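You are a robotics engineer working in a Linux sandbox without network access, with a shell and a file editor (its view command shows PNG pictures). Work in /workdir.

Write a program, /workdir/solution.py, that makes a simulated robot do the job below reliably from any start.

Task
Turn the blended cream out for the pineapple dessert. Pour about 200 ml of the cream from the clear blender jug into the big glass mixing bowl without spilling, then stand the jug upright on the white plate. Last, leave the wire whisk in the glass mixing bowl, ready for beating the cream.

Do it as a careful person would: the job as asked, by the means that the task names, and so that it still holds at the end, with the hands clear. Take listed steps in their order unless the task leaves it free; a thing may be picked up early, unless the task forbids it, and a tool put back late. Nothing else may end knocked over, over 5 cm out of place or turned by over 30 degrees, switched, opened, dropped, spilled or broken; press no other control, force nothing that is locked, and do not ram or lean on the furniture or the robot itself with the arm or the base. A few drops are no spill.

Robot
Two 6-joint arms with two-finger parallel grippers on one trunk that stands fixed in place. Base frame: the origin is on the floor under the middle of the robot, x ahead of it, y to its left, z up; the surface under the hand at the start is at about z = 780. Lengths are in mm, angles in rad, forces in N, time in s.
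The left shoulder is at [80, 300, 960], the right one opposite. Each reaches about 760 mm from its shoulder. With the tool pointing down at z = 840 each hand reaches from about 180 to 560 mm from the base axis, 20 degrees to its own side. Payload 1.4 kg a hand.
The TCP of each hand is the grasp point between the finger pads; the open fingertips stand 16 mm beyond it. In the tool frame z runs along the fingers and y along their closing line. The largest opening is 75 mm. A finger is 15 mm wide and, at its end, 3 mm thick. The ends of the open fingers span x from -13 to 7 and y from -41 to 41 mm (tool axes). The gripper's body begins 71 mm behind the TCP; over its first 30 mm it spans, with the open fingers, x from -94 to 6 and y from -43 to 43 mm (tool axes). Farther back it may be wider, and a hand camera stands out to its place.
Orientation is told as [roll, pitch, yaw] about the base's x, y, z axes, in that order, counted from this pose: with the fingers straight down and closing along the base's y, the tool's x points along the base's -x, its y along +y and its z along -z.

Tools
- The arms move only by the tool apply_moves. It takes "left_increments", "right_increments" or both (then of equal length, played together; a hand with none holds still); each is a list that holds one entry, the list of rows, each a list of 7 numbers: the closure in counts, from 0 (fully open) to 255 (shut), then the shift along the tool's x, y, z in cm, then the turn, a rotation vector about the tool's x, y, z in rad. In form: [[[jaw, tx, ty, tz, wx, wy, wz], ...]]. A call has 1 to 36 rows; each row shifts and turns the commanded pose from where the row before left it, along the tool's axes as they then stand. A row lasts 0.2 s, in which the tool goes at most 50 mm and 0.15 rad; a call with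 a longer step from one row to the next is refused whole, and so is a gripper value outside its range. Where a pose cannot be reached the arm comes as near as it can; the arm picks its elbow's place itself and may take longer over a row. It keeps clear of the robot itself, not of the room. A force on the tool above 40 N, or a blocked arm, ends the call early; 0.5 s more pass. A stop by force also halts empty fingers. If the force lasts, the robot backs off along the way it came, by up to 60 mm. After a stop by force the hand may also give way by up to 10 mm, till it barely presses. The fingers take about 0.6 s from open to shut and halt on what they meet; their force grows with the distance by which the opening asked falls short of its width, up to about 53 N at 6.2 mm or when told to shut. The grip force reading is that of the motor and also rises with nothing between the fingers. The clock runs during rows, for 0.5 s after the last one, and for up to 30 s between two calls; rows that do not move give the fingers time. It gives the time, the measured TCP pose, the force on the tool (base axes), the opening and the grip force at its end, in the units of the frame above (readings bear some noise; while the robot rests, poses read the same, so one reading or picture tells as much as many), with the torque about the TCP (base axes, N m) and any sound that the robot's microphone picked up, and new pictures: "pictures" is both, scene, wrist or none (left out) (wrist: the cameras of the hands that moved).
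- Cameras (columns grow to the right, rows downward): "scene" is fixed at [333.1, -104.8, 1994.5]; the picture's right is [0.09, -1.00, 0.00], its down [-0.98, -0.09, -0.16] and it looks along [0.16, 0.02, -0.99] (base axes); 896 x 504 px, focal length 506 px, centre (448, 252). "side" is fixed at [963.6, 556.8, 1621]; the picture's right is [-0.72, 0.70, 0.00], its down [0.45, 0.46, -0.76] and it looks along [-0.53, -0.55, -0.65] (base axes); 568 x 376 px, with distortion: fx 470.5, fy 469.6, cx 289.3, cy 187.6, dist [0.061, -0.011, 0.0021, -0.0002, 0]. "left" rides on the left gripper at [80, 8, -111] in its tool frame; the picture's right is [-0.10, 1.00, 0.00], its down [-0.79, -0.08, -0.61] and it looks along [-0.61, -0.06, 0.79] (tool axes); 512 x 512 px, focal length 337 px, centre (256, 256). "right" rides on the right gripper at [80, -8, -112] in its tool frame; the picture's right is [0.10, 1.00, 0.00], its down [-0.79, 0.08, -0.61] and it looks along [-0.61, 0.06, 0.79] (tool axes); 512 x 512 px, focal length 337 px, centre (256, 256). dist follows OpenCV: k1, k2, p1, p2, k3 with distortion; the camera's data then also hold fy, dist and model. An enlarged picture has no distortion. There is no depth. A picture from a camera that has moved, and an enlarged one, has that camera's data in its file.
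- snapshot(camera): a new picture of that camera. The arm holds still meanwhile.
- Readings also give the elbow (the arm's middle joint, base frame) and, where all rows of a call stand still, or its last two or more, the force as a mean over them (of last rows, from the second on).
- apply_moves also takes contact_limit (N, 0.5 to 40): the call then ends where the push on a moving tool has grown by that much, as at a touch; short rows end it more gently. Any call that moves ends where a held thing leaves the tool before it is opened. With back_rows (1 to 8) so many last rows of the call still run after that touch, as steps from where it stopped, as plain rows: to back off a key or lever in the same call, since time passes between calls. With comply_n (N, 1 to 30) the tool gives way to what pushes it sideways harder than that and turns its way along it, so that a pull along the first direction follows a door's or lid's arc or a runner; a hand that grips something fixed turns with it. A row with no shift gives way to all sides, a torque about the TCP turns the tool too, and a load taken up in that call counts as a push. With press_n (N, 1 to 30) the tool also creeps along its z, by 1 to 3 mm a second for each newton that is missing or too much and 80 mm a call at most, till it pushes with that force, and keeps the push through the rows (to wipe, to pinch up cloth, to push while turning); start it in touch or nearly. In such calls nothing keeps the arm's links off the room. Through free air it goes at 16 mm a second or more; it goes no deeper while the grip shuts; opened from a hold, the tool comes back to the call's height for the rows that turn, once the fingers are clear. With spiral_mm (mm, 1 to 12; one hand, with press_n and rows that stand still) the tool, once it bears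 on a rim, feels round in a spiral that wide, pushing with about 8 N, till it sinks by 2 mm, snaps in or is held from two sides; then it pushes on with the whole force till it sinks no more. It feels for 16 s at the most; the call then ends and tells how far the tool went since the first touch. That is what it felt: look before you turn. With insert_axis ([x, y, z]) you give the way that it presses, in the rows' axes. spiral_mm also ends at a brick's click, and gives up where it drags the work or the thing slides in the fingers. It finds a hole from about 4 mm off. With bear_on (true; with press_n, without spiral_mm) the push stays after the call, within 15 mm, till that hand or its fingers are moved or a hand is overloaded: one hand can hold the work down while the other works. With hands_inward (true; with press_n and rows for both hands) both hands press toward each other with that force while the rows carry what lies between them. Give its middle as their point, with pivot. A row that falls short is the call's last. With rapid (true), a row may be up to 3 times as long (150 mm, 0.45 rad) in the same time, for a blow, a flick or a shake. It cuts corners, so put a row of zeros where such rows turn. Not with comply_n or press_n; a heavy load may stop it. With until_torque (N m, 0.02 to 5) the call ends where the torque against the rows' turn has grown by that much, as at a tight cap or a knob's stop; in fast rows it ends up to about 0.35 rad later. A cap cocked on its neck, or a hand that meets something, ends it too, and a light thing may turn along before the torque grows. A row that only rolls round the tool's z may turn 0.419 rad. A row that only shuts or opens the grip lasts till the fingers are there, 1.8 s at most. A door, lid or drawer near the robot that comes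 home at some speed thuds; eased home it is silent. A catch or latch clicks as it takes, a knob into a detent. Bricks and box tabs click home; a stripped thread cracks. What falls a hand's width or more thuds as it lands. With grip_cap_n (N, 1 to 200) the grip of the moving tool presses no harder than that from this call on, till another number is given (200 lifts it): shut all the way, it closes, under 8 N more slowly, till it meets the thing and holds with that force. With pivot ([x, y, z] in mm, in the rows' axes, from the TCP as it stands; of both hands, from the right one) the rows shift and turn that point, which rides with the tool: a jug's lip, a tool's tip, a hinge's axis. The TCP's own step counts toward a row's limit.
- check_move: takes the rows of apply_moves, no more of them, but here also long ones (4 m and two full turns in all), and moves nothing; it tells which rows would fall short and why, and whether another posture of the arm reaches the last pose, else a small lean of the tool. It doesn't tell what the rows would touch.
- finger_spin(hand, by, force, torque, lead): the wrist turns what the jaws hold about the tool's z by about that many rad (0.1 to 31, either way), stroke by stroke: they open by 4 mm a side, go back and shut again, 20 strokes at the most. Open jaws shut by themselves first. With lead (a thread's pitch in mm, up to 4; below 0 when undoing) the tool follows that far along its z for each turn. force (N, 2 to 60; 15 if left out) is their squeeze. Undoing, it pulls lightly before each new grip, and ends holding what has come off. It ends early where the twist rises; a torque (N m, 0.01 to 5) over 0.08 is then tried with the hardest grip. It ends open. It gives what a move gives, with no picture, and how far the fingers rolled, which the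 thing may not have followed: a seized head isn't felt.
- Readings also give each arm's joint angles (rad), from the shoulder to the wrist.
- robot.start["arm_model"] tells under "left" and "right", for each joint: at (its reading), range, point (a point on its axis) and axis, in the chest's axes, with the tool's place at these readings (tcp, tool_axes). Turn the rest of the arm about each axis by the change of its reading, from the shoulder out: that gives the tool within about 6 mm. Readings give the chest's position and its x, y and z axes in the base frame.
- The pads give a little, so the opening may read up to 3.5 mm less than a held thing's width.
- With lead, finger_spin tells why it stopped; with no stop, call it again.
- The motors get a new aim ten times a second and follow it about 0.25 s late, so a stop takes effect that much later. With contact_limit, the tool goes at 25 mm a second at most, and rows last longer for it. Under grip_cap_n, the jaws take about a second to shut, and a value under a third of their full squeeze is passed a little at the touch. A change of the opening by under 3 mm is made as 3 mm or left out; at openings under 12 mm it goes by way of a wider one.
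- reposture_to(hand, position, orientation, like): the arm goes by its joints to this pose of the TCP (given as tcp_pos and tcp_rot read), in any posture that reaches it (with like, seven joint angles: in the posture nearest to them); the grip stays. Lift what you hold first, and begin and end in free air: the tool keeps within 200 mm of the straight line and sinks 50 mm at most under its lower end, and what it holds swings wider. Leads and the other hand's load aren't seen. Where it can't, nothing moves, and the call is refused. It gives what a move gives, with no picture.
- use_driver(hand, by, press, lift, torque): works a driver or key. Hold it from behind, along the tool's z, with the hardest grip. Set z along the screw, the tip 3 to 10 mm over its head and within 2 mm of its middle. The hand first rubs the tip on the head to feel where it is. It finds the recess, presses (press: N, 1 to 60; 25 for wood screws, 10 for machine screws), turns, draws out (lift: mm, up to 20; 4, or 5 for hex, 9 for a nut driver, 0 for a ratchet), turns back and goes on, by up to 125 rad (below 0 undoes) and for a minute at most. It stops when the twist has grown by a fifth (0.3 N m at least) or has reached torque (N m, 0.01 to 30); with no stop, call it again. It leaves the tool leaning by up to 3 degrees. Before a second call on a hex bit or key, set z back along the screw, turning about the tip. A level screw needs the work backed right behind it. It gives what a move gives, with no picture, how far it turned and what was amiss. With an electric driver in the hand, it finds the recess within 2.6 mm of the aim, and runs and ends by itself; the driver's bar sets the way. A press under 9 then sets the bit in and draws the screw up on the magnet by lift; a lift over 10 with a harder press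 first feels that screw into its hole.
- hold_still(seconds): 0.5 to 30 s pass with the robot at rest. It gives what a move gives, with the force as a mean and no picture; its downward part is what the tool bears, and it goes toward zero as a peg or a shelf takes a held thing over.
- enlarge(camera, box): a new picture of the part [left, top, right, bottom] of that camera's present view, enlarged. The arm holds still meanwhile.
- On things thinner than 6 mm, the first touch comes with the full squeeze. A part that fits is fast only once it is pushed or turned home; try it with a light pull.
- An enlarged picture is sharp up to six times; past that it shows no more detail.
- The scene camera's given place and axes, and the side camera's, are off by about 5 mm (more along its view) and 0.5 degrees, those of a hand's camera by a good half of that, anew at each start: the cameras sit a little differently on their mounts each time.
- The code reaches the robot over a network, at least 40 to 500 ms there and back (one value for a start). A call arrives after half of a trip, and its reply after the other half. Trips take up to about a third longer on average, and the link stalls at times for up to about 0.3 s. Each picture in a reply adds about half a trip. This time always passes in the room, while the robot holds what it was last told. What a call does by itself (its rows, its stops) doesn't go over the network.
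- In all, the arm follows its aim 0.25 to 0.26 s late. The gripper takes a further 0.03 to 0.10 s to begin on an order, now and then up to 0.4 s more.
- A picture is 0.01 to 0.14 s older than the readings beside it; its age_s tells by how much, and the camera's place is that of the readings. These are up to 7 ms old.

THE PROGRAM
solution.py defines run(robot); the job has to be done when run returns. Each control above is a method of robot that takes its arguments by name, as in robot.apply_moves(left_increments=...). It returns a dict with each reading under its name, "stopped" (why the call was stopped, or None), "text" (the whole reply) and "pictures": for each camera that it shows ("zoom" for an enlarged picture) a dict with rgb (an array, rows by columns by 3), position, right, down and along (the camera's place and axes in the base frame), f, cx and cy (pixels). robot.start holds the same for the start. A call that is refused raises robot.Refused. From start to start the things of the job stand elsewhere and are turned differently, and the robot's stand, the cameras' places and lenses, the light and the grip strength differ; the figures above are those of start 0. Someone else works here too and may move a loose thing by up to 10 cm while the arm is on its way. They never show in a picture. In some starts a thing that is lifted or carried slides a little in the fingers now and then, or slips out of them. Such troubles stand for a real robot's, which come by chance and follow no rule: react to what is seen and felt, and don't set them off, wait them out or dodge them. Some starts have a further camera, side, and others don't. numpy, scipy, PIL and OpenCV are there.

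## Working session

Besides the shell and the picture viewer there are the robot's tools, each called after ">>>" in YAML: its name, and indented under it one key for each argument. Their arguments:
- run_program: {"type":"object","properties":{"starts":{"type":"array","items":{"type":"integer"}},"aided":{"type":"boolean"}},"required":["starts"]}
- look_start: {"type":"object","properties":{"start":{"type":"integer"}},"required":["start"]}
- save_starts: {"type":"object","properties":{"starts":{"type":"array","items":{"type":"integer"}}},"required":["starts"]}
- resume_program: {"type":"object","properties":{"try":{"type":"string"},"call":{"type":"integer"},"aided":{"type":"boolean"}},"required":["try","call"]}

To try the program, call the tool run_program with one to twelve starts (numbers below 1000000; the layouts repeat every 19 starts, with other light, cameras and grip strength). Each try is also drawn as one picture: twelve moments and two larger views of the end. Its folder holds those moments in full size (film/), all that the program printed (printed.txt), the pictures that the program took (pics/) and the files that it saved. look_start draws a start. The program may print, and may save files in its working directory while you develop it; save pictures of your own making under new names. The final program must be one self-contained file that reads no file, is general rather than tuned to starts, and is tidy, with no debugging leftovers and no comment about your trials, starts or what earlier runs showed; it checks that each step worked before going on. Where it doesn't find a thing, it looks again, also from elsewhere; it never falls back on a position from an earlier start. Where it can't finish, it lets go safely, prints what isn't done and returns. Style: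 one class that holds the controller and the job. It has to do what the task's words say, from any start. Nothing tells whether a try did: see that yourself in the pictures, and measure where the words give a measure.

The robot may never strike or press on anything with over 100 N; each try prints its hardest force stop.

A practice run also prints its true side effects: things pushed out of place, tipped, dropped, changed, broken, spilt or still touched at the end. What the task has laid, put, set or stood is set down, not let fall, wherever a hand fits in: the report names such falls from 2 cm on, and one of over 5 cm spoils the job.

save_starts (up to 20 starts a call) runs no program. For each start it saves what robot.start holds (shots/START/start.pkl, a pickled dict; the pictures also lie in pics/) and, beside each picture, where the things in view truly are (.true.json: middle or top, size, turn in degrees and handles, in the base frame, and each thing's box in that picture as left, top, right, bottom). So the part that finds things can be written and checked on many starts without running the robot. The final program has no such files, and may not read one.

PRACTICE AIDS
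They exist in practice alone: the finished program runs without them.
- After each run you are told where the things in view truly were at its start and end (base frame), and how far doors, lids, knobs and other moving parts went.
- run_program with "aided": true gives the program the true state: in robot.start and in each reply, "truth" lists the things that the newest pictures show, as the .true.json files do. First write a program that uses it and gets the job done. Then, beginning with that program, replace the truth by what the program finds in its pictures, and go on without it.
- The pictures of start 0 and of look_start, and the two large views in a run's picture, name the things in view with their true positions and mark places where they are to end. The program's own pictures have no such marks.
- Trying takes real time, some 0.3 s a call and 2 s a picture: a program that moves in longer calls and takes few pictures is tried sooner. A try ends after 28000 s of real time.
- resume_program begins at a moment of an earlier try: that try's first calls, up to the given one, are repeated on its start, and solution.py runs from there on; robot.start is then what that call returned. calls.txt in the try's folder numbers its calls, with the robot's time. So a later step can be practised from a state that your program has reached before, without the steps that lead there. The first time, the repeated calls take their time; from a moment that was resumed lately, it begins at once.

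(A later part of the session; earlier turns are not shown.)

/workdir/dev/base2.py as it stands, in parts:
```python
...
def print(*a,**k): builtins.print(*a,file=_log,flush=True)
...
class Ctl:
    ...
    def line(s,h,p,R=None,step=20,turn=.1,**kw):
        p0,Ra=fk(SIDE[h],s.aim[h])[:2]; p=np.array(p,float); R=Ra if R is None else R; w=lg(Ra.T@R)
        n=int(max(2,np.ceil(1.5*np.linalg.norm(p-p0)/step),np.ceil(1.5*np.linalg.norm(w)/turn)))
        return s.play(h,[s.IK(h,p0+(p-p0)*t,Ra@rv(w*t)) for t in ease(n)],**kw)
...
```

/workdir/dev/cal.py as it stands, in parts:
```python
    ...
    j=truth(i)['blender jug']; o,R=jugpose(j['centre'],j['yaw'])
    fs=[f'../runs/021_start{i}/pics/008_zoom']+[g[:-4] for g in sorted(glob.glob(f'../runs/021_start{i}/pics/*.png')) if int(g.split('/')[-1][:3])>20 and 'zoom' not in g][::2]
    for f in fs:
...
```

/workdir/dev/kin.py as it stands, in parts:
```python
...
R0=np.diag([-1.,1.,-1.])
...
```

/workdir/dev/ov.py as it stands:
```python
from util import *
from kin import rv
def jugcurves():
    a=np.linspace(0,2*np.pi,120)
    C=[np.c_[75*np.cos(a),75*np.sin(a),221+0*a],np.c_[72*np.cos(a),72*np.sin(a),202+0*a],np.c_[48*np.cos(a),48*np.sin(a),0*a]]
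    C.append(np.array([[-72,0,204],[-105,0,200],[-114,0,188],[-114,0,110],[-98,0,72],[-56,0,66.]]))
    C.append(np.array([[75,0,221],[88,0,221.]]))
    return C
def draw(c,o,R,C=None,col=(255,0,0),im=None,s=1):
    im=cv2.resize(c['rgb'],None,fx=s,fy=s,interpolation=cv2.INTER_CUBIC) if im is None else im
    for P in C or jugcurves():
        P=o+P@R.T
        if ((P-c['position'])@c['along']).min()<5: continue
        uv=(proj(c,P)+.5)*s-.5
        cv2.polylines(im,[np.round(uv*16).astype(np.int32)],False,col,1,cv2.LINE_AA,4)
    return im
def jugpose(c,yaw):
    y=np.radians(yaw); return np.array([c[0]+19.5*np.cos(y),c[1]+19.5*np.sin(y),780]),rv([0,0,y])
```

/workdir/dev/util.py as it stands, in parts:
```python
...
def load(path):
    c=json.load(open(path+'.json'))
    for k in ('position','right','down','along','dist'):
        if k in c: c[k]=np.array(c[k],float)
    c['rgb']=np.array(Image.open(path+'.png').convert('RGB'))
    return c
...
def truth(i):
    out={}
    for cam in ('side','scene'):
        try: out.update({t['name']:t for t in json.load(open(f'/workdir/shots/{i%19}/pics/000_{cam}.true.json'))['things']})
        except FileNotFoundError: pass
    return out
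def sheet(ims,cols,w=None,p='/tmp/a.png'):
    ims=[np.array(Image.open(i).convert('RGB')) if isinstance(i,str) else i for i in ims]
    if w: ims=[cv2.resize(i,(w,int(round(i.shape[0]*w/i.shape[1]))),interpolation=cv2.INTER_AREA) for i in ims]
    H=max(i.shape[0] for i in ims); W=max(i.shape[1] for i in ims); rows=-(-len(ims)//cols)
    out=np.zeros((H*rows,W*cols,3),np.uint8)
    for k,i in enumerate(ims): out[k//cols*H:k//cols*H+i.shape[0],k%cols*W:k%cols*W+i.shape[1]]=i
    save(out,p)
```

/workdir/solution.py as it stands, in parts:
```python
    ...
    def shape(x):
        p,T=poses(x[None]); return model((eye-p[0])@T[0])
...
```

View /tmp/a.png

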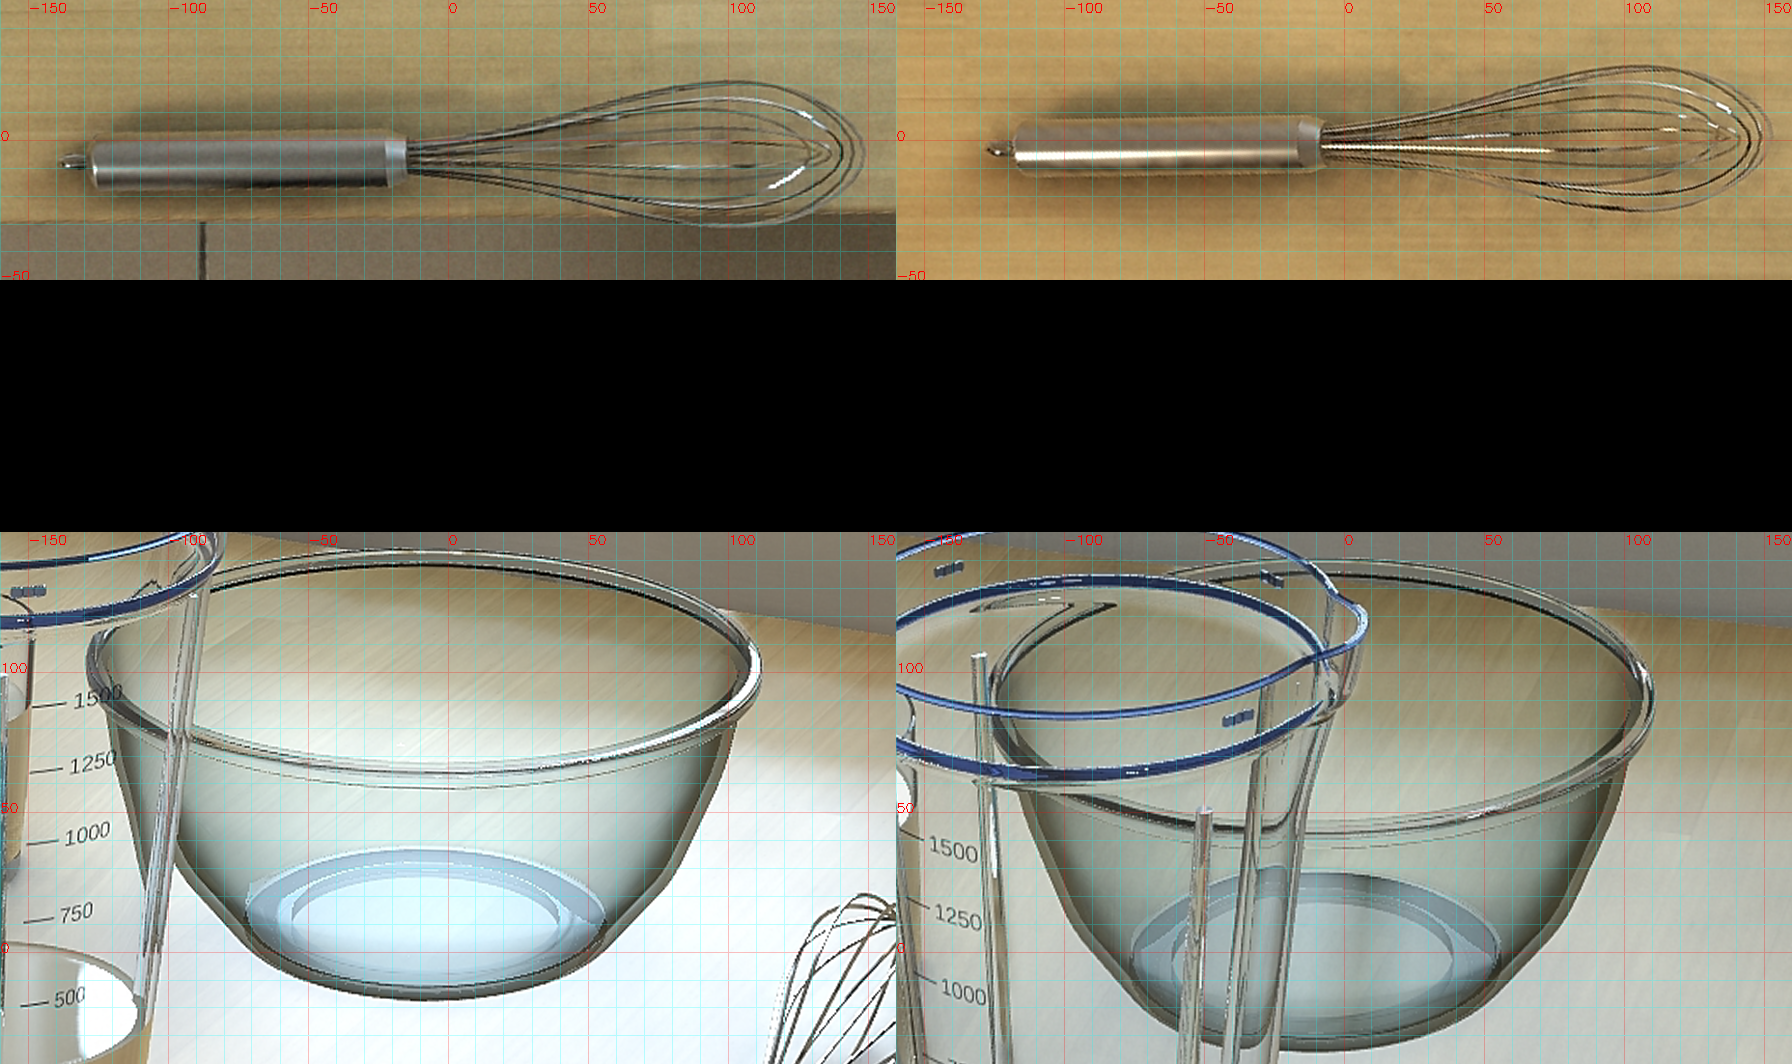

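```bash
cd /workdir/dev; cat > see.py <<'EOF'
import cv2
import numpy as np
from types import SimpleNamespace
from scipy.spatial.transform import Rotation as Rot
TABLE=780.
UP=np.array([0,0,1.])
def rv(v): return Rot.from_rotvec(v).as_matrix()
BLUE,EDGE,PALE=range(3)
BINS=12
def project(pic,P):
    """Column, row and pixels per mm of the points P."""
    d=np.asarray(P)-pic['position']
    z=np.maximum(d@pic['along'],1.); x=d@pic['right']/z; y=d@pic['down']/z
    if pic.get('dist') is not None:
        k1,k2,p1,p2,k3=pic['dist']; r2=np.minimum(x*x+y*y,1.5); g=1+r2*(k1+r2*(k2+r2*k3))
        x,y=x*g+2*p1*x*y+p2*(r2+2*x*x),y*g+p1*(r2+2*y*y)+2*p2*x*y
    return pic['cx']+pic['f']*x-.5,pic['cy']+pic.get('fy',pic['f'])*y-.5,pic['f']/z
def blur(a,s): return cv2.GaussianBlur(a,(0,0),s)
def slopes(a): return cv2.Sobel(a,-1,1,0,scale=1/8),cv2.Sobel(a,-1,0,1,scale=1/8)
def features(pic,at):
    """Maps [blur][kind, direction, row, column] of how much each pixel looks like a piece of outline."""
    px=min(project(pic,at)[2],2.5)
    L=np.log(pic['rgb'].astype(np.float32)+15)
    tint=L[...,2]-L[...,0]; grey=L.mean(-1)
    s=max(.7,1.1*float(px))
    bx,by=slopes(blur(tint,s)); bxx,bxy=slopes(bx); byy=slopes(by)[1]
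    gx,gy=slopes(blur(grey,.7)); tx,ty=slopes(blur(tint,1.))
    out=np.zeros((3,3,BINS,grey.shape[0]+2,grey.shape[1]+2),np.float16)
    for k in range(BINS):
        c,n=np.cos(np.pi*k/BINS).item(),np.sin(np.pi*k/BINS).item()
        across=-(c*c*bxx+2*c*n*bxy+n*n*byy); along=-(n*n*bxx-2*c*n*bxy+c*c*byy)
        r=np.maximum(across-np.abs(along),0)*(s*s+1)
        e=np.maximum(np.hypot(c*gx+n*gy,2*(c*tx+n*ty))-2*np.hypot(c*gy-n*gx,2*(c*ty-n*tx)),0)
        for kind,a in enumerate((r/(r+.04),e/(e+.03),np.tanh((c*tx+n*ty)/.04))):
            ground=.7*cv2.blur(cv2.blur(a,(21,21)),(21,21))
            for level,width in enumerate((max(2.,3.*px),max(1.2,1.3*px),.6)):
                out[level,kind,k,1:-1,1:-1]=blur(a,width)-ground
    return out
def stroke(P,kind,weight,aside=0.):
    """One row for each piece of the polyline P; aside shifts it sideways in the picture (a tube's flank)."""
    r=np.broadcast_to(aside,len(P)); n=len(P)-1
    return np.c_[P[:-1],P[1:],r[:-1],r[1:],np.full(n,kind),np.full(n,weight/n)]
def circle(r,h,n=48):
    a=np.linspace(0,2*np.pi,n+1); r=(r(a) if callable(r) else r)/np.cos(np.pi/n)
    return np.c_[r*np.cos(a),r*np.sin(a),h+0*a]
def resample(P,n):
    P=np.array(P,float); s=np.r_[0,np.cumsum(np.linalg.norm(np.diff(P,axis=0),axis=1))]
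    return np.stack([np.interp(np.linspace(0,s[-1],n+1),s,c) for c in P.T],1)
def flanks(P,radius,weight): return np.vstack([stroke(P,EDGE,weight/2,s*np.asarray(radius)) for s in (1,-1)])
def outline(pic,M,o,R):
    Rt=R.transpose(0,2,1)
    u0,v0,k=project(pic,o[:,None]+M[:,:3]@Rt); u1,v1,_=project(pic,o[:,None]+M[:,3:6]@Rt)
    du,dv=u1-u0,v1-v0; k=k/(np.hypot(du,dv)+1e-6); mid,grow=k*(M[:,6]+M[:,7])/2,k*(M[:,7]-M[:,6])
    return (u0+u1)/2-dv*mid,(v0+v1)/2+du*mid,np.arctan2(dv*grow-du,dv+du*grow)
def score(pic,F,M,o,R,parts=False):
    u,v,normal=outline(pic,M,o,R)
    k=np.rint(normal*(BINS/np.pi)).astype(int); H,W=F.shape[2:]; kind=M[:,8].astype(int)
    s=F[kind,k%BINS,np.clip(v+1.5,0,H-1).astype(int),np.clip(u+1.5,0,W-1).astype(int)].astype(np.float32)
    s=np.where((kind==PALE)&(k%(2*BINS)>=BINS),-s,s)
    return s if parts else s@M[:,9]
def fit(pic,F,M,o,R,spread,rng,tries=6000,keep=3):
    """Pose near (o,R) at which the outline M lies best on the picture; spread: x,y,z (mm) and turns (rad)."""
    spread=np.array(spread,float); pivot=np.average(M[:,:3],0,M[:,9]); free=spread>1.5; free[:3]=spread[:3]>45
    def poses(X):
        T=rv(X[:,3:]*spread[3:]*[1,1,0])@rv(X[:,3:]*spread[3:]*[0,0,1])@R
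        return o+R@pivot+X[:,:3]*spread[:3]-T@pivot,T
    def value(X,level): return score(pic,F[level],M,*poses(X))-.003*((X*X)@~free)
    X=np.where(free,rng.uniform(-1,1,(tries,6)),rng.normal(size=(tries,6)))
    s=np.concatenate([value(x,0) for x in np.array_split(X,max(1,tries//500))])
    step=np.minimum(1,np.r_[[10]*3,[.12]*3]/spread); found=[]
    for _ in range(keep):
        x=X[s.argmax()]; s[np.linalg.norm((X-x)/step,axis=1)<3]=-9
        C=np.diag(step**2)
        for level in (0,)*6+(1,)*7+(2,)*7:
            Y=x+rng.normal(size=(200,6))@np.linalg.cholesky(C+1e-10*np.eye(6)).T; Y[0]=x
            e=Y[np.argsort(-value(Y,level))[:18]]
            C=.35*C+.78*(e-x).T@(e-x)/len(e); x=e.mean(0)
        found.append((value(x[None],2)[0],x))
    best,x=max(found,key=lambda f:f[0]); p,T=poses(x[None])
    return SimpleNamespace(o=p[0],R=T[0],score=best,all=np.round([f[0] for f in found],2))
HANDLE=[[-72,0,203],[-101,0,201],[-108.5,0,196],[-113,0,187],[-110,0,111],[-93.5,0,75],[-60,0,68.5]]
def jug_outline():
    lip=circle(lambda a:73.8+9*np.exp(-(np.minimum(a,2*np.pi-a)/.22)**2),220,64)
    return np.vstack([stroke(circle(69.8,202.5),BLUE,1),stroke(lip,BLUE,.5),stroke(lip,EDGE,.3),stroke(circle(47,17.5,24),EDGE,.3),
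      flanks(resample(HANDLE,24),8.1,.6),flanks(resample([[0,0,21],[0,0,195]],10),np.linspace(50,69.5,11),.2)])/np.r_[np.ones(9),2.9]
def bowl_outline(p=(114.5,98,109,100,47,6,62,8,66,90,102,109)):
    wall=resample([[0,0,10],[0,0,90]],12)
    return np.vstack([stroke(circle(p[0],p[1],64),EDGE,.3),stroke(circle(p[2],p[3],64),EDGE,.3),stroke(circle(p[4],p[5],32),EDGE,.1),stroke(circle(p[6],p[7],32),EDGE,.1),
      flanks(wall,np.interp(wall[:,2],[10,37,63,90],p[8:12]),.2)])
def plate_outline(p=(99,19)): return np.vstack([stroke(circle(p[0],p[1],64),EDGE,.5),stroke(circle(p[0],p[1],64),PALE,.5)])
def whisk_outline():
    x=np.array([-18,0,20,40,60,78,92,106,118,128,135]); r=np.array([5,7,11,16.5,22,26,27.3,26,22,16,8.])
    wires=[stroke(np.c_[x,r*np.cos(a),r*np.sin(a)],EDGE,.055) for a in np.arange(10)*np.pi/5]
    ends=[stroke(circle(9,0,12)[:,[2,0,1]]+[s,0,0],EDGE,.04) for s in (-132,-20)]
    return np.vstack(wires+ends+[flanks(resample([[-130,0,0],[-24,0,0]],14),9.8,.37)])
JUG,BOWL,PLATE,WHISK=jug_outline(),bowl_outline(),plate_outline(),whisk_outline()
EOF
cat > t1.py <<'EOF'
from util import *; from see import *; import see,glob,time,sys
from ov import jugpose
np.set_printoptions(linewidth=200,suppress=True,precision=2)
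def show(c,o,R,M,s=1,im=None,col=(255,0,0)):
    im=cv2.resize(c['rgb'],None,fx=s,fy=s,interpolation=cv2.INTER_CUBIC) if im is None else im
    u,v,_=outline(c,M,o[None],R[None])
    for a,b in zip(u[0],v[0]):
        if abs(a)<3000 and abs(b)<3000: cv2.circle(im,(int(((a+.5)*s-.5)*16),int(((b+.5)*s-.5)*16)),16,col,-1,cv2.LINE_AA,4)
    return im
def truepose(i,name,T=None):
    t=(T or truth(i))[dict(jug='blender jug',bowl='glass mixing bowl',plate='side plate',whisk='whisk')[name]]
    if name=='jug': return jugpose(t['centre'],t['yaw'])
    if name=='whisk': return np.array([*t['centre'][:2],799.7]),rv([0,0,np.radians(t['yaw'])])@rv([0,-.073,0])
    return np.array([*t['centre'][:2],780.]),np.eye(3)
MOD=dict(jug=JUG,bowl=BOWL,plate=PLATE,whisk=WHISK)
if __name__=='__main__':
  rng=np.random.default_rng(0); L=[]
  for k,name in ((9,'bowl'),(10,'plate'),(11,'whisk')):
   for i in range(12):
    o,R=truepose(i,name)
    c=load(f'../runs/021_start{i}/pics/{k:03d}_zoom'); F=features(c,o)
    r=fit(c,F,MOD[name],o+[8,-8,0],R,[20,20,6,.008,.008,.2 if name=='whisk' else 1e-3],rng)
    print(name,i,np.round(r.o-o),np.round(np.degrees(Rot.from_matrix(r.R@R.T).as_rotvec()),1),r.all)
    if i in (0,1,4,7,10): L.append(show(c,r.o,r.R,MOD[name])[:,148:748])
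  sheet(L,5,360)
EOF
python t1.py
```

```text
bowl 0 [-9. -3.  9.] [-0.1 -0.1  0. ] [0.2 0.2 0.2]
bowl 1 [-11.  16.   1.] [ 0.4 -0.1 -0. ] [0.24 0.24 0.24]
bowl 2 [  7. -11. -10.] [ 0.2 -0.2  0. ] [0.21 0.21 0.21]
bowl 3 [17.  4. -1.] [ 0.1 -0.3  0. ] [0.25 0.25 0.25]
bowl 4 [ -2. -10.   3.] [-0.1  0.1  0. ] [0.24 0.24 0.24]
bowl 5 [-14.   8.  11.] [-0.1  0.  -0. ] [0.26 0.26 0.26]
bowl 6 [  1.  14. -15.] [ 0.3 -0.3  0. ] [0.23 0.23 0.24]
bowl 7 [ 4. 22.  1.] [-0.2 -0.1  0. ] [0.27 0.27 0.27]
bowl 8 [12.  9. -1.] [ 0.5 -0.  -0. ] [0.22 0.22 0.22]
bowl 9 [-3. -0.  6.] [-0.  -0.5  0. ] [0.25 0.25 0.24]
bowl 10 [ 2. 15.  8.] [-0.2 -0.2  0. ] [0.29 0.29 0.29]
bowl 11 [ 5. 19. -5.] [ 0.1  0.2 -0. ] [0.22 0.22 0.22]
plate 0 [-4. -7. 13.] [0.5 0.2 0. ] [0.73 0.73 0.73]
plate 1 [-6.  7.  2.] [-0.6  0.2 -0. ] [0.55 0.55 0.55]
plate 2 [15. 15.  6.] [-0.   0.5 -0. ] [0.58 0.58 0.58]
plate 3 [12.  2.  3.] [-0.4 -0.4  0. ] [0.71 0.72 0.72]
plate 4 [  0. -14.   1.] [-0.1 -0.1 -0. ] [0.77 0.77 0.77]
plate 5 [-4.  3.  8.] [-0.  -0.2  0. ] [0.71 0.72 0.72]
plate 6 [-3. -1. -8.] [ 0.1 -0.3  0. ] [0.73 0.73 0.73]
plate 7 [ 3. 19.  6.] [-0.4 -0.2  0. ] [0.62 0.62 0.62]
plate 8 [11.  7.  0.] [-0.5 -0.3 -0. ] [0.69 0.69 0.7 ]
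plate 9 [ 1. -5.  7.] [-0.6 -0.7  0. ] [0.67 0.66 0.67]
plate 10 [12. -2.  5.] [-0.5 -1.1 -0. ] [0.47 0.47 0.47]
plate 11 [ 4.  8. -1.] [-0.2  0.  -0. ] [0.7 0.7 0.7]
whisk 0 [-6. -4. -5.] [-0.1 -0.2  1. ] [0.31 0.32 0.33]
whisk 1 [-9.  2. -1.] [ 0.1 -0.   0.4] [0.26 0.25 0.25]
whisk 2 [ 6.  9. -1.] [ 0.2  0.2 -0.1] [0.25 0.24 0.25]
whisk 3 [  5. -20.  -6.] [ 0.  -0.   0.9] [0.27 0.28 0.28]
whisk 4 [ -0. -13.  -1.] [0.2 0.  0.5] [0.26 0.26 0.26]
whisk 5 [-8. -1. -6.] [-0.1  0.2  0.7] [0.31 0.31 0.31]
whisk 6 [ 9. 18. -1.] [ 0.2 -0.2  0.7] [0.23 0.21 0.23]
whisk 7 [ 8.  3. -2.] [0.  0.  0.1] [0.29 0.29 0.29]
whisk 8 [11.  6. -1.] [ 0.1 -0.2  1.1] [0.29 0.3  0.29]
whisk 9 [ -7. -25.  -4.] [-0.   0.   1.4] [0.32 0.3  0.31]
whisk 10 [ 11. -10.  -1.] [ 0.2 -0.2  0.3] [0.35 0.35 0.35]
whisk 11 [ 2.  5. -2.] [ 0.1  0.3 -0.2] [0.26 0.26 0.27]
```

View /tmp/a.png

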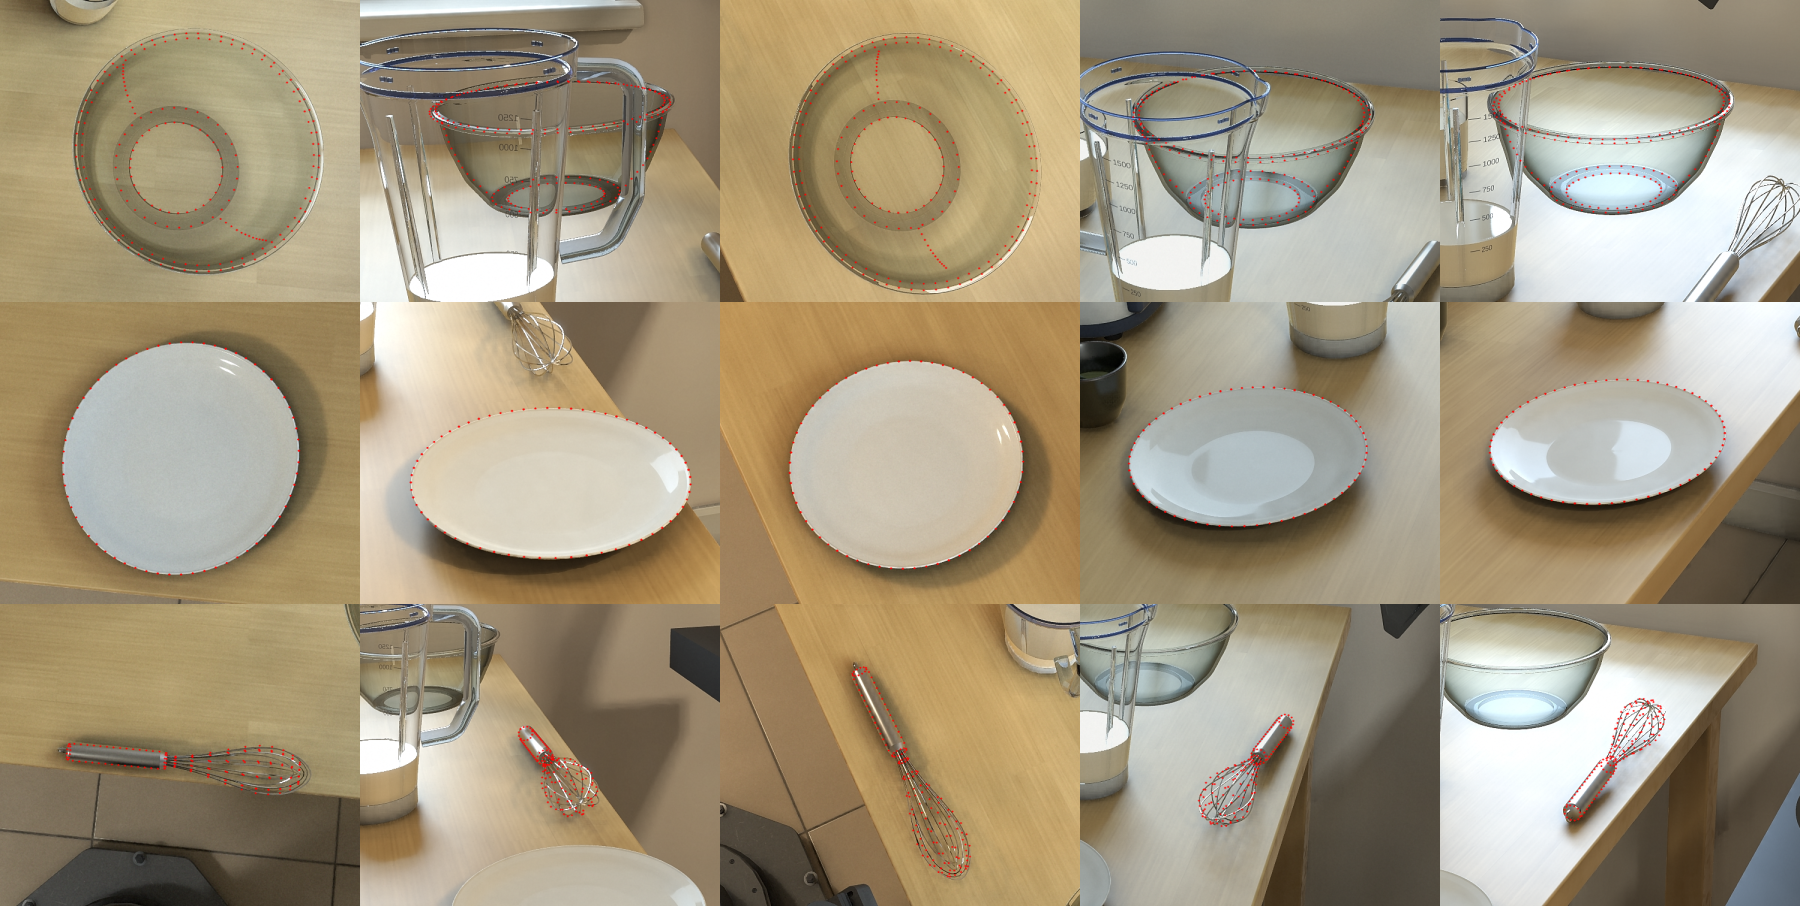

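```bash
cd /workdir/dev; cat > t3.py <<'EOF'
from t1 import *
rng=np.random.default_rng(0)
REG=dict(jug=([640,20,780],[180,250,5,.008,.008,np.pi]),bowl=([600,-250,780],[200,280,5,.008,.008,1e-3]),plate=([540,280,780],[200,250,5,.008,.008,1e-3]),whisk=([450,0,799.7],[150,300,5,.008,.008,np.pi]))
for f in sys.argv[1:]:
  for i in range(12):
    c=load(f'../runs/021_start{i}/pics/{f}'); F=features(c,np.array([600,0,900.])); out=[]; t=time.time()
    for name,(o0,sp) in REG.items():
        o,R=truepose(i,name); R0=rv([0,-.073,0]) if name=='whisk' else np.eye(3)
        r=fit(c,F,MOD[name],np.array(o0,float),R0,sp,rng,tries=60000 if name in('jug','whisk') else 15000,keep=8)
        e=np.linalg.norm((r.o-o)[:2]); a=np.degrees(Rot.from_matrix(r.R@R.T).magnitude())
        out.append(f"{name} {'OK ' if e<35 and a<12 else 'BAD'} {e:3.0f} {a:3.0f} {r.score:.2f}/{np.min(r.all):.2f}")
    print(i,' | '.join(out),round(time.time()-t))
EOF
python t3.py 006_scene > /tmp/o1 & python t3.py 007_side > /tmp/o2; wait; cat /tmp/o1 /tmp/o2
```

```text
0 jug OK    6   1 0.32/0.25 | bowl OK    9   0 0.25/0.12 | plate OK    6   0 0.75/0.27 | whisk OK    6   1 0.28/0.20 6
1 jug OK   14   3 0.42/0.34 | bowl OK   33   0 0.29/0.21 | plate OK    9   1 0.55/0.55 | whisk BAD 270 176 0.26/0.24 6
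2 jug OK    9   0 0.38/0.32 | bowl BAD 137   1 0.27/0.24 | plate OK   22   0 0.60/0.14 | whisk OK   11   0 0.26/0.25 7
3 jug OK   14   1 0.38/0.30 | bowl OK   28   0 0.30/0.27 | plate OK   13   0 0.72/0.13 | whisk OK   27   1 0.29/0.24 7
4 jug OK   12   0 0.29/0.22 | bowl OK   10   0 0.26/0.12 | plate OK   14   0 0.76/0.27 | whisk OK   11   0 0.26/0.16 7
5 jug OK    8   2 0.27/0.20 | bowl OK   12   0 0.35/0.35 | plate OK    4   0 0.75/0.24 | whisk OK   11   0 0.26/0.20 7
6 jug OK   18   1 0.40/0.31 | bowl OK   19   1 0.25/0.23 | plate OK    2   0 0.76/0.76 | whisk BAD 235  24 0.28/0.21 7
7 jug OK   13   0 0.40/0.32 | bowl OK   22   0 0.32/0.19 | plate OK   17   0 0.64/0.64 | whisk BAD  88  14 0.29/0.25 7
8 jug OK    7   1 0.43/0.34 | bowl OK   25   0 0.28/0.26 | plate OK   14   0 0.71/0.09 | whisk BAD 258 164 0.32/0.25 6
9 jug OK   18   0 0.38/0.32 | bowl BAD  98   1 0.27/0.26 | plate OK    5   0 0.68/0.09 | whisk OK   34   0 0.31/0.23 6
10 jug OK   19   1 0.30/0.25 | bowl OK   11   0 0.36/0.36 | plate OK   12   1 0.52/0.29 | whisk BAD 270   3 0.35/0.31 6
11 jug OK    3   2 0.43/0.33 | bowl BAD 136   0 0.27/0.25 | plate OK   11   0 0.71/0.12 | whisk BAD 156  15 0.27/0.25 6
0 jug OK   10   0 0.32/0.23 | bowl OK   21   0 0.28/0.27 | plate OK   12   0 0.58/0.58 | whisk OK   18   3 0.26/0.22 8
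1 jug OK   15   0 0.30/0.24 | bowl OK    9   0 0.32/0.11 | plate OK   15   0 0.77/0.77 | whisk OK   15   0 0.25/0.19 7
2 jug OK    4   0 0.32/0.25 | bowl OK    7   1 0.28/0.12 | plate OK    5   0 0.73/0.73 | whisk OK    9   1 0.27/0.25 8
3 jug OK   10   0 0.35/0.27 | bowl OK   15   0 0.31/0.30 | plate OK   11   0 0.75/0.75 | whisk BAD 138 164 0.26/0.21 8
4 jug OK    9   0 0.28/0.22 | bowl OK   10   0 0.31/0.13 | plate OK    6   0 0.75/0.75 | whisk BAD 437 179 0.30/0.24 8
5 jug OK    6   1 0.30/0.25 | bowl OK    3   0 0.32/0.14 | plate OK    4   0 0.75/0.75 | whisk BAD 186   2 0.25/0.22 7
6 jug OK    6   1 0.31/0.21 | bowl OK    8   0 0.26/0.14 | plate OK    5   0 0.73/0.73 | whisk OK    7   0 0.27/0.20 8
7 jug OK    6   1 0.32/0.25 | bowl OK    5   0 0.29/0.14 | plate OK    4   0 0.73/0.27 | whisk OK    5   4 0.26/0.19 7
8 jug OK    9   1 0.34/0.25 | bowl OK   13   0 0.33/0.33 | plate OK    7   0 0.75/0.75 | whisk BAD 182   9 0.29/0.24 7
9 jug OK    2   2 0.32/0.25 | bowl OK    3   0 0.35/0.14 | plate OK    4   0 0.78/0.78 | whisk BAD 202  12 0.30/0.25 7
10 jug OK    3   1 0.28/0.20 | bowl OK    3   0 0.31/0.31 | plate OK    4   0 0.76/0.35 | whisk BAD  24 176 0.27/0.23 7
11 jug OK    9   0 0.34/0.27 | bowl OK   13   0 0.32/0.12 | plate OK    9   0 0.74/0.74 | whisk OK    9   2 0.28/0.22 7
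```

```bash
cd /workdir/dev; python - <<'EOF'
s=open('see.py').read()
i=s.index('def whisk_outline'); j=s.index('JUG,BOWL')
s=s[:i]+'''def whisk_outline():
    x=np.array([-18,0,20,40,60,78,92,106,118,128,136,141]); r=np.array([5,7,11,16.5,22,26,27.3,26.3,22.5,17,10,3.])
    wires=[stroke(np.c_[x,r*np.cos(a),r*np.sin(a)],EDGE,.06) for a in np.arange(10)*np.pi/5]
    ends=[stroke(circle(9,0,8)[:,[2,0,1]]+[s,0,0],EDGE,.05) for s in (-132,-20)]
    grip=resample([[-130,0,0],[-24,0,0]],12)
    steel=[stroke(grip,PALE,.1,9.8),stroke(grip[::-1],PALE,.1,9.8)]
    bare=[flanks(resample([[a,0,0],[b,0,0]],4),r,-.1) for a,b,r in ((-200,-155,10),(160,205,10),(160,205,24),(-110,-10,26),(-200,-155,20))]
    return np.vstack(wires+ends+steel+bare+[flanks(grip,9.8,.3)])
'''+s[j:]
s=s.replace("np.average(M[:,:3],0,M[:,9])","np.average(M[:,:3],0,np.abs(M[:,9]))")
open('see.py','w').write(s)
EOF
python t3.py 006_scene > /tmp/o1 & python t3.py 007_side > /tmp/o2; wait; cat /tmp/o1 /tmp/o2 | cut -d'|' -f2,4; python -c "
from util import *
import glob
sheet([glob.glob(f'../runs/021_start{i}/pics/01?_right.png')[0] for i in (0,1,2,6,8,10)],3,512)"
```

```text
 bowl OK    9   0 0.25/0.12 | whisk OK    7   1 0.35/0.23 7
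 bowl OK   33   0 0.29/0.21 | whisk OK   24   3 0.31/0.25 7
 bowl BAD 137   1 0.27/0.24 | whisk OK    9   1 0.37/0.34 7
 bowl OK   28   0 0.30/0.27 | whisk OK   27   1 0.42/0.33 7
 bowl OK   10   0 0.26/0.12 | whisk OK   10   0 0.39/0.25 7
 bowl OK   12   0 0.35/0.35 | whisk OK   11   0 0.39/0.25 7
 bowl OK   19   1 0.25/0.23 | whisk BAD 217  25 0.39/0.32 7
 bowl OK   22   0 0.32/0.19 | whisk BAD  78   6 0.38/0.25 7
 bowl OK   25   0 0.28/0.26 | whisk BAD 228 161 0.45/0.35 7
 bowl BAD  98   1 0.27/0.26 | whisk OK   30   0 0.44/0.26 7
 bowl OK   11   0 0.36/0.36 | whisk BAD 191 175 0.34/0.22 7
 bowl BAD 136   0 0.27/0.25 | whisk OK   10   1 0.37/0.33 7
 bowl OK   21   0 0.28/0.27 | whisk OK   10   3 0.36/0.27 9
 bowl OK    9   0 0.32/0.11 | whisk OK   15   0 0.40/0.25 8
 bowl OK    7   1 0.28/0.12 | whisk OK    8   1 0.42/0.29 8
 bowl OK   15   0 0.31/0.30 | whisk OK   15   1 0.38/0.27 8
 bowl OK   10   0 0.31/0.13 | whisk OK    7   3 0.37/0.26 8
 bowl OK    3   0 0.32/0.14 | whisk OK    9   0 0.42/0.24 7
 bowl OK    8   0 0.26/0.14 | whisk OK    9   1 0.42/0.27 9
 bowl OK    5   0 0.29/0.14 | whisk OK    4   2 0.39/0.24 9
 bowl OK   13   0 0.33/0.33 | whisk OK    8   1 0.42/0.28 8
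 bowl OK    3   0 0.35/0.14 | whisk OK    3   2 0.41/0.28 8
 bowl OK    3   0 0.31/0.31 | whisk OK    5   2 0.42/0.30 8
 bowl OK   13   0 0.32/0.12 | whisk OK    7   0 0.41/0.28 9
```

View /tmp/a.png

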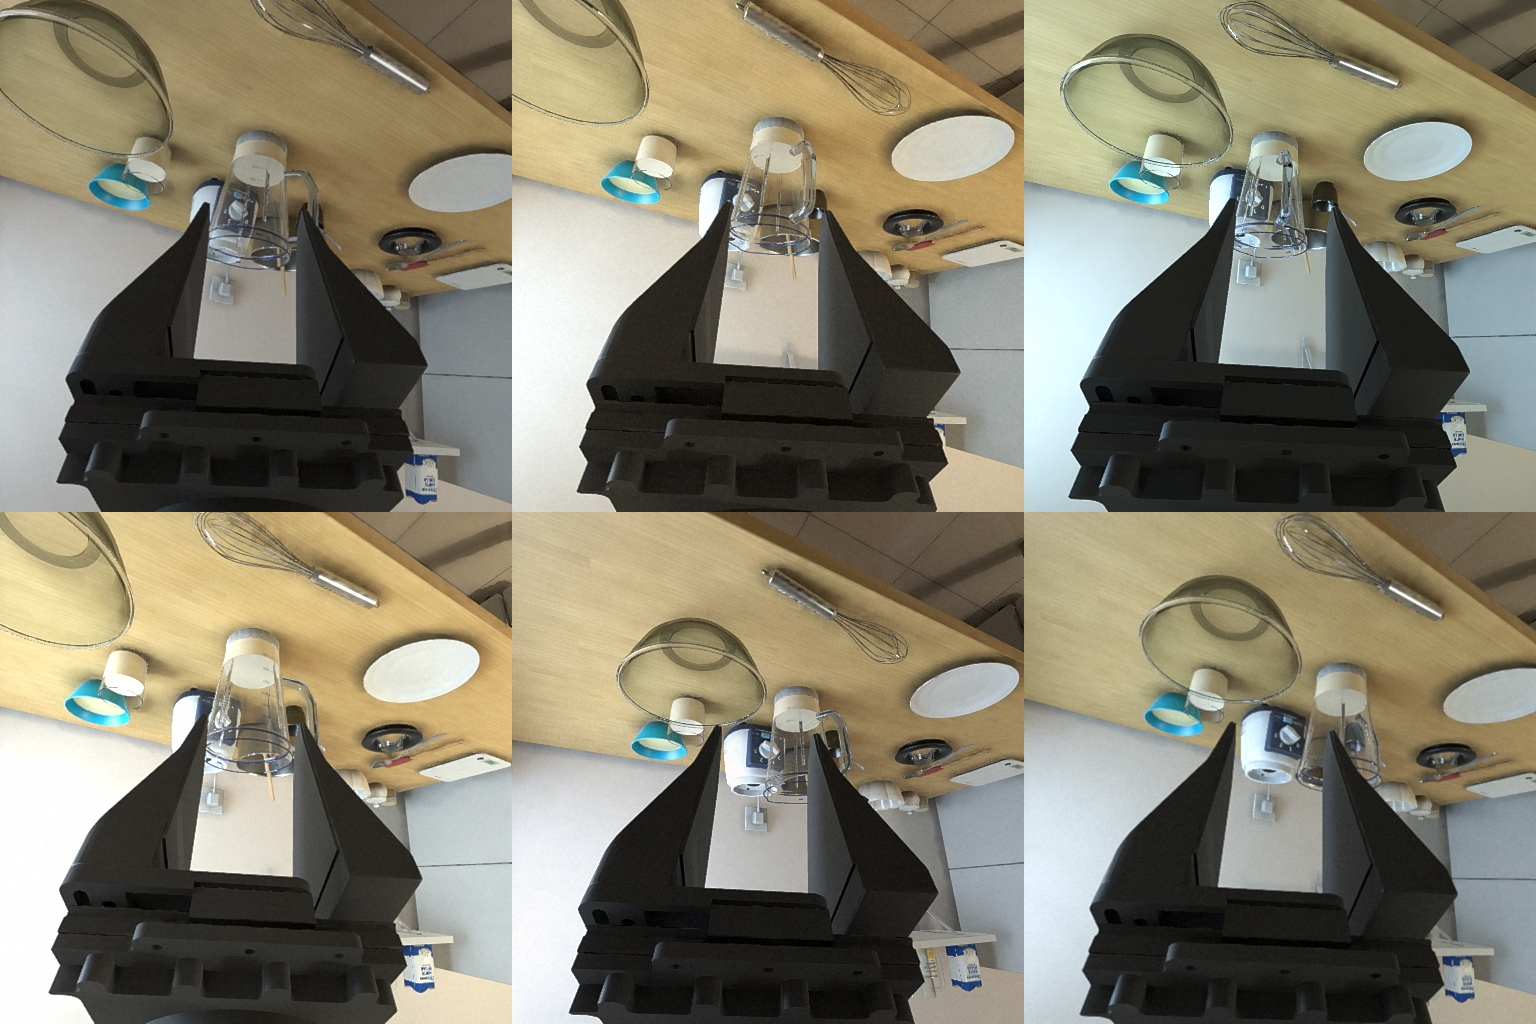

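```bash
cd /workdir/dev; cat > t4.py <<'EOF'
from t1 import *
rng=np.random.default_rng(0); L=[]
rin=lambda h:46.5+(h-18)*.112
for i in range(12):
    o,R=truepose(i,'jug'); c=load(f'../runs/021_start{i}/pics/008_zoom'); F=features(c,o)
    r=fit(c,F,JUG,o,R,[15,15,8,.008,.008,.08],rng)
    hs=np.arange(26,120,.25); out=[]
    for dr in (-2,-1,0,1,2):
        s=np.array([score(c,F[2],stroke(circle(rin(h)+dr,h,96),EDGE,1),r.o[None],r.R[None])[0] for h in hs]); s=np.convolve(s,np.hanning(7)/3,'same')
        out.append(f'{hs[s.argmax()]:.1f}({s.max():.2f},{s[abs(hs-hs[s.argmax()])>5].max():.2f})')
    print(i,np.round(r.o-o),r.all,*out)
    if i in (7,10,11,1):
        d=(c['position']-r.o)@r.R; a=np.arctan2(d[1],d[0])+np.linspace(-1.3,1.3,440); h=np.arange(225,-5,-.25)[:,None]
        P=np.stack([(rin(h)+2.5)*np.cos(a),(rin(h)+2.5)*np.sin(a),h+0*a],-1); u,v,_=project(c,r.o+P@r.R.T)
        im=cv2.remap(c['rgb'],u.astype('f'),v.astype('f'),cv2.INTER_CUBIC)
        for z in range(0,221,10): cv2.line(im,(0,int((225-z)*4)),(14,int((225-z)*4)),(255,0,0),1); cv2.line(im,(426,int((225-z)*4)),(440,int((225-z)*4)),(255,0,0),1); cv2.putText(im,str(z),(16,int((225-z)*4)+4),0,.35,(255,0,0),1)
        L.append(im)
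sheet(L,4)
EOF
python t4.py
```

```text
0 [-2. -6. -2.] [0.47 0.47 0.48] 58.2(0.24,0.15) 54.8(0.23,0.12) 52.5(0.23,0.15) 48.5(0.29,0.21) 46.8(0.33,0.24)
1 [-8. -5. -0.] [0.47 0.47 0.47] 53.0(0.41,0.11) 53.0(0.51,0.12) 53.0(0.55,0.12) 53.8(0.48,0.12) 54.0(0.41,0.12)
2 [ 9.  2. -1.] [0.45 0.44 0.44] 51.0(0.37,0.08) 51.0(0.40,0.09) 51.5(0.39,0.11) 52.0(0.37,0.13) 52.5(0.35,0.13)
3 [12. -9. -2.] [0.5  0.51 0.51] 52.2(0.37,0.10) 52.8(0.39,0.09) 53.2(0.43,0.09) 53.2(0.40,0.10) 53.8(0.31,0.10)
4 [ 3. -9. -7.] [0.42 0.42 0.42] 62.0(0.26,0.10) 59.8(0.32,0.13) 57.8(0.36,0.20) 55.5(0.41,0.22) 54.0(0.37,0.15)
5 [-7. -3. -1.] [0.44 0.44 0.43] 60.5(0.18,0.16) 54.8(0.22,0.18) 54.2(0.31,0.19) 54.8(0.34,0.17) 54.5(0.27,0.17)
6 [ -8. -13. -15.] [0.47 0.47 0.47] 55.0(0.38,0.10) 55.8(0.42,0.10) 56.0(0.40,0.10) 56.0(0.36,0.10) 55.8(0.29,0.11)
7 [6. 9. 0.] [0.51 0.51 0.51] 57.8(0.46,0.10) 57.8(0.49,0.09) 57.8(0.48,0.10) 58.5(0.40,0.10) 58.5(0.31,0.11)
8 [ 7. -2. -3.] [0.5 0.5 0.5] 55.0(0.43,0.12) 55.0(0.45,0.14) 55.5(0.48,0.15) 55.8(0.41,0.18) 56.2(0.29,0.17)
9 [ -2. -14.   4.] [0.46 0.47 0.47] 57.8(0.44,0.12) 57.5(0.55,0.12) 57.2(0.49,0.08) 58.5(0.46,0.08) 58.5(0.33,0.12)
10 [ 14. -13.   4.] [0.45 0.44 0.45] 58.8(0.37,0.08) 58.8(0.42,0.06) 58.5(0.40,0.06) 58.5(0.38,0.07) 58.5(0.32,0.06)
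11 [ 1. -1. -6.] [0.51 0.5  0.51] 52.0(0.44,0.11) 51.8(0.53,0.09) 51.5(0.50,0.12) 52.8(0.42,0.10) 52.8(0.31,0.12)
```

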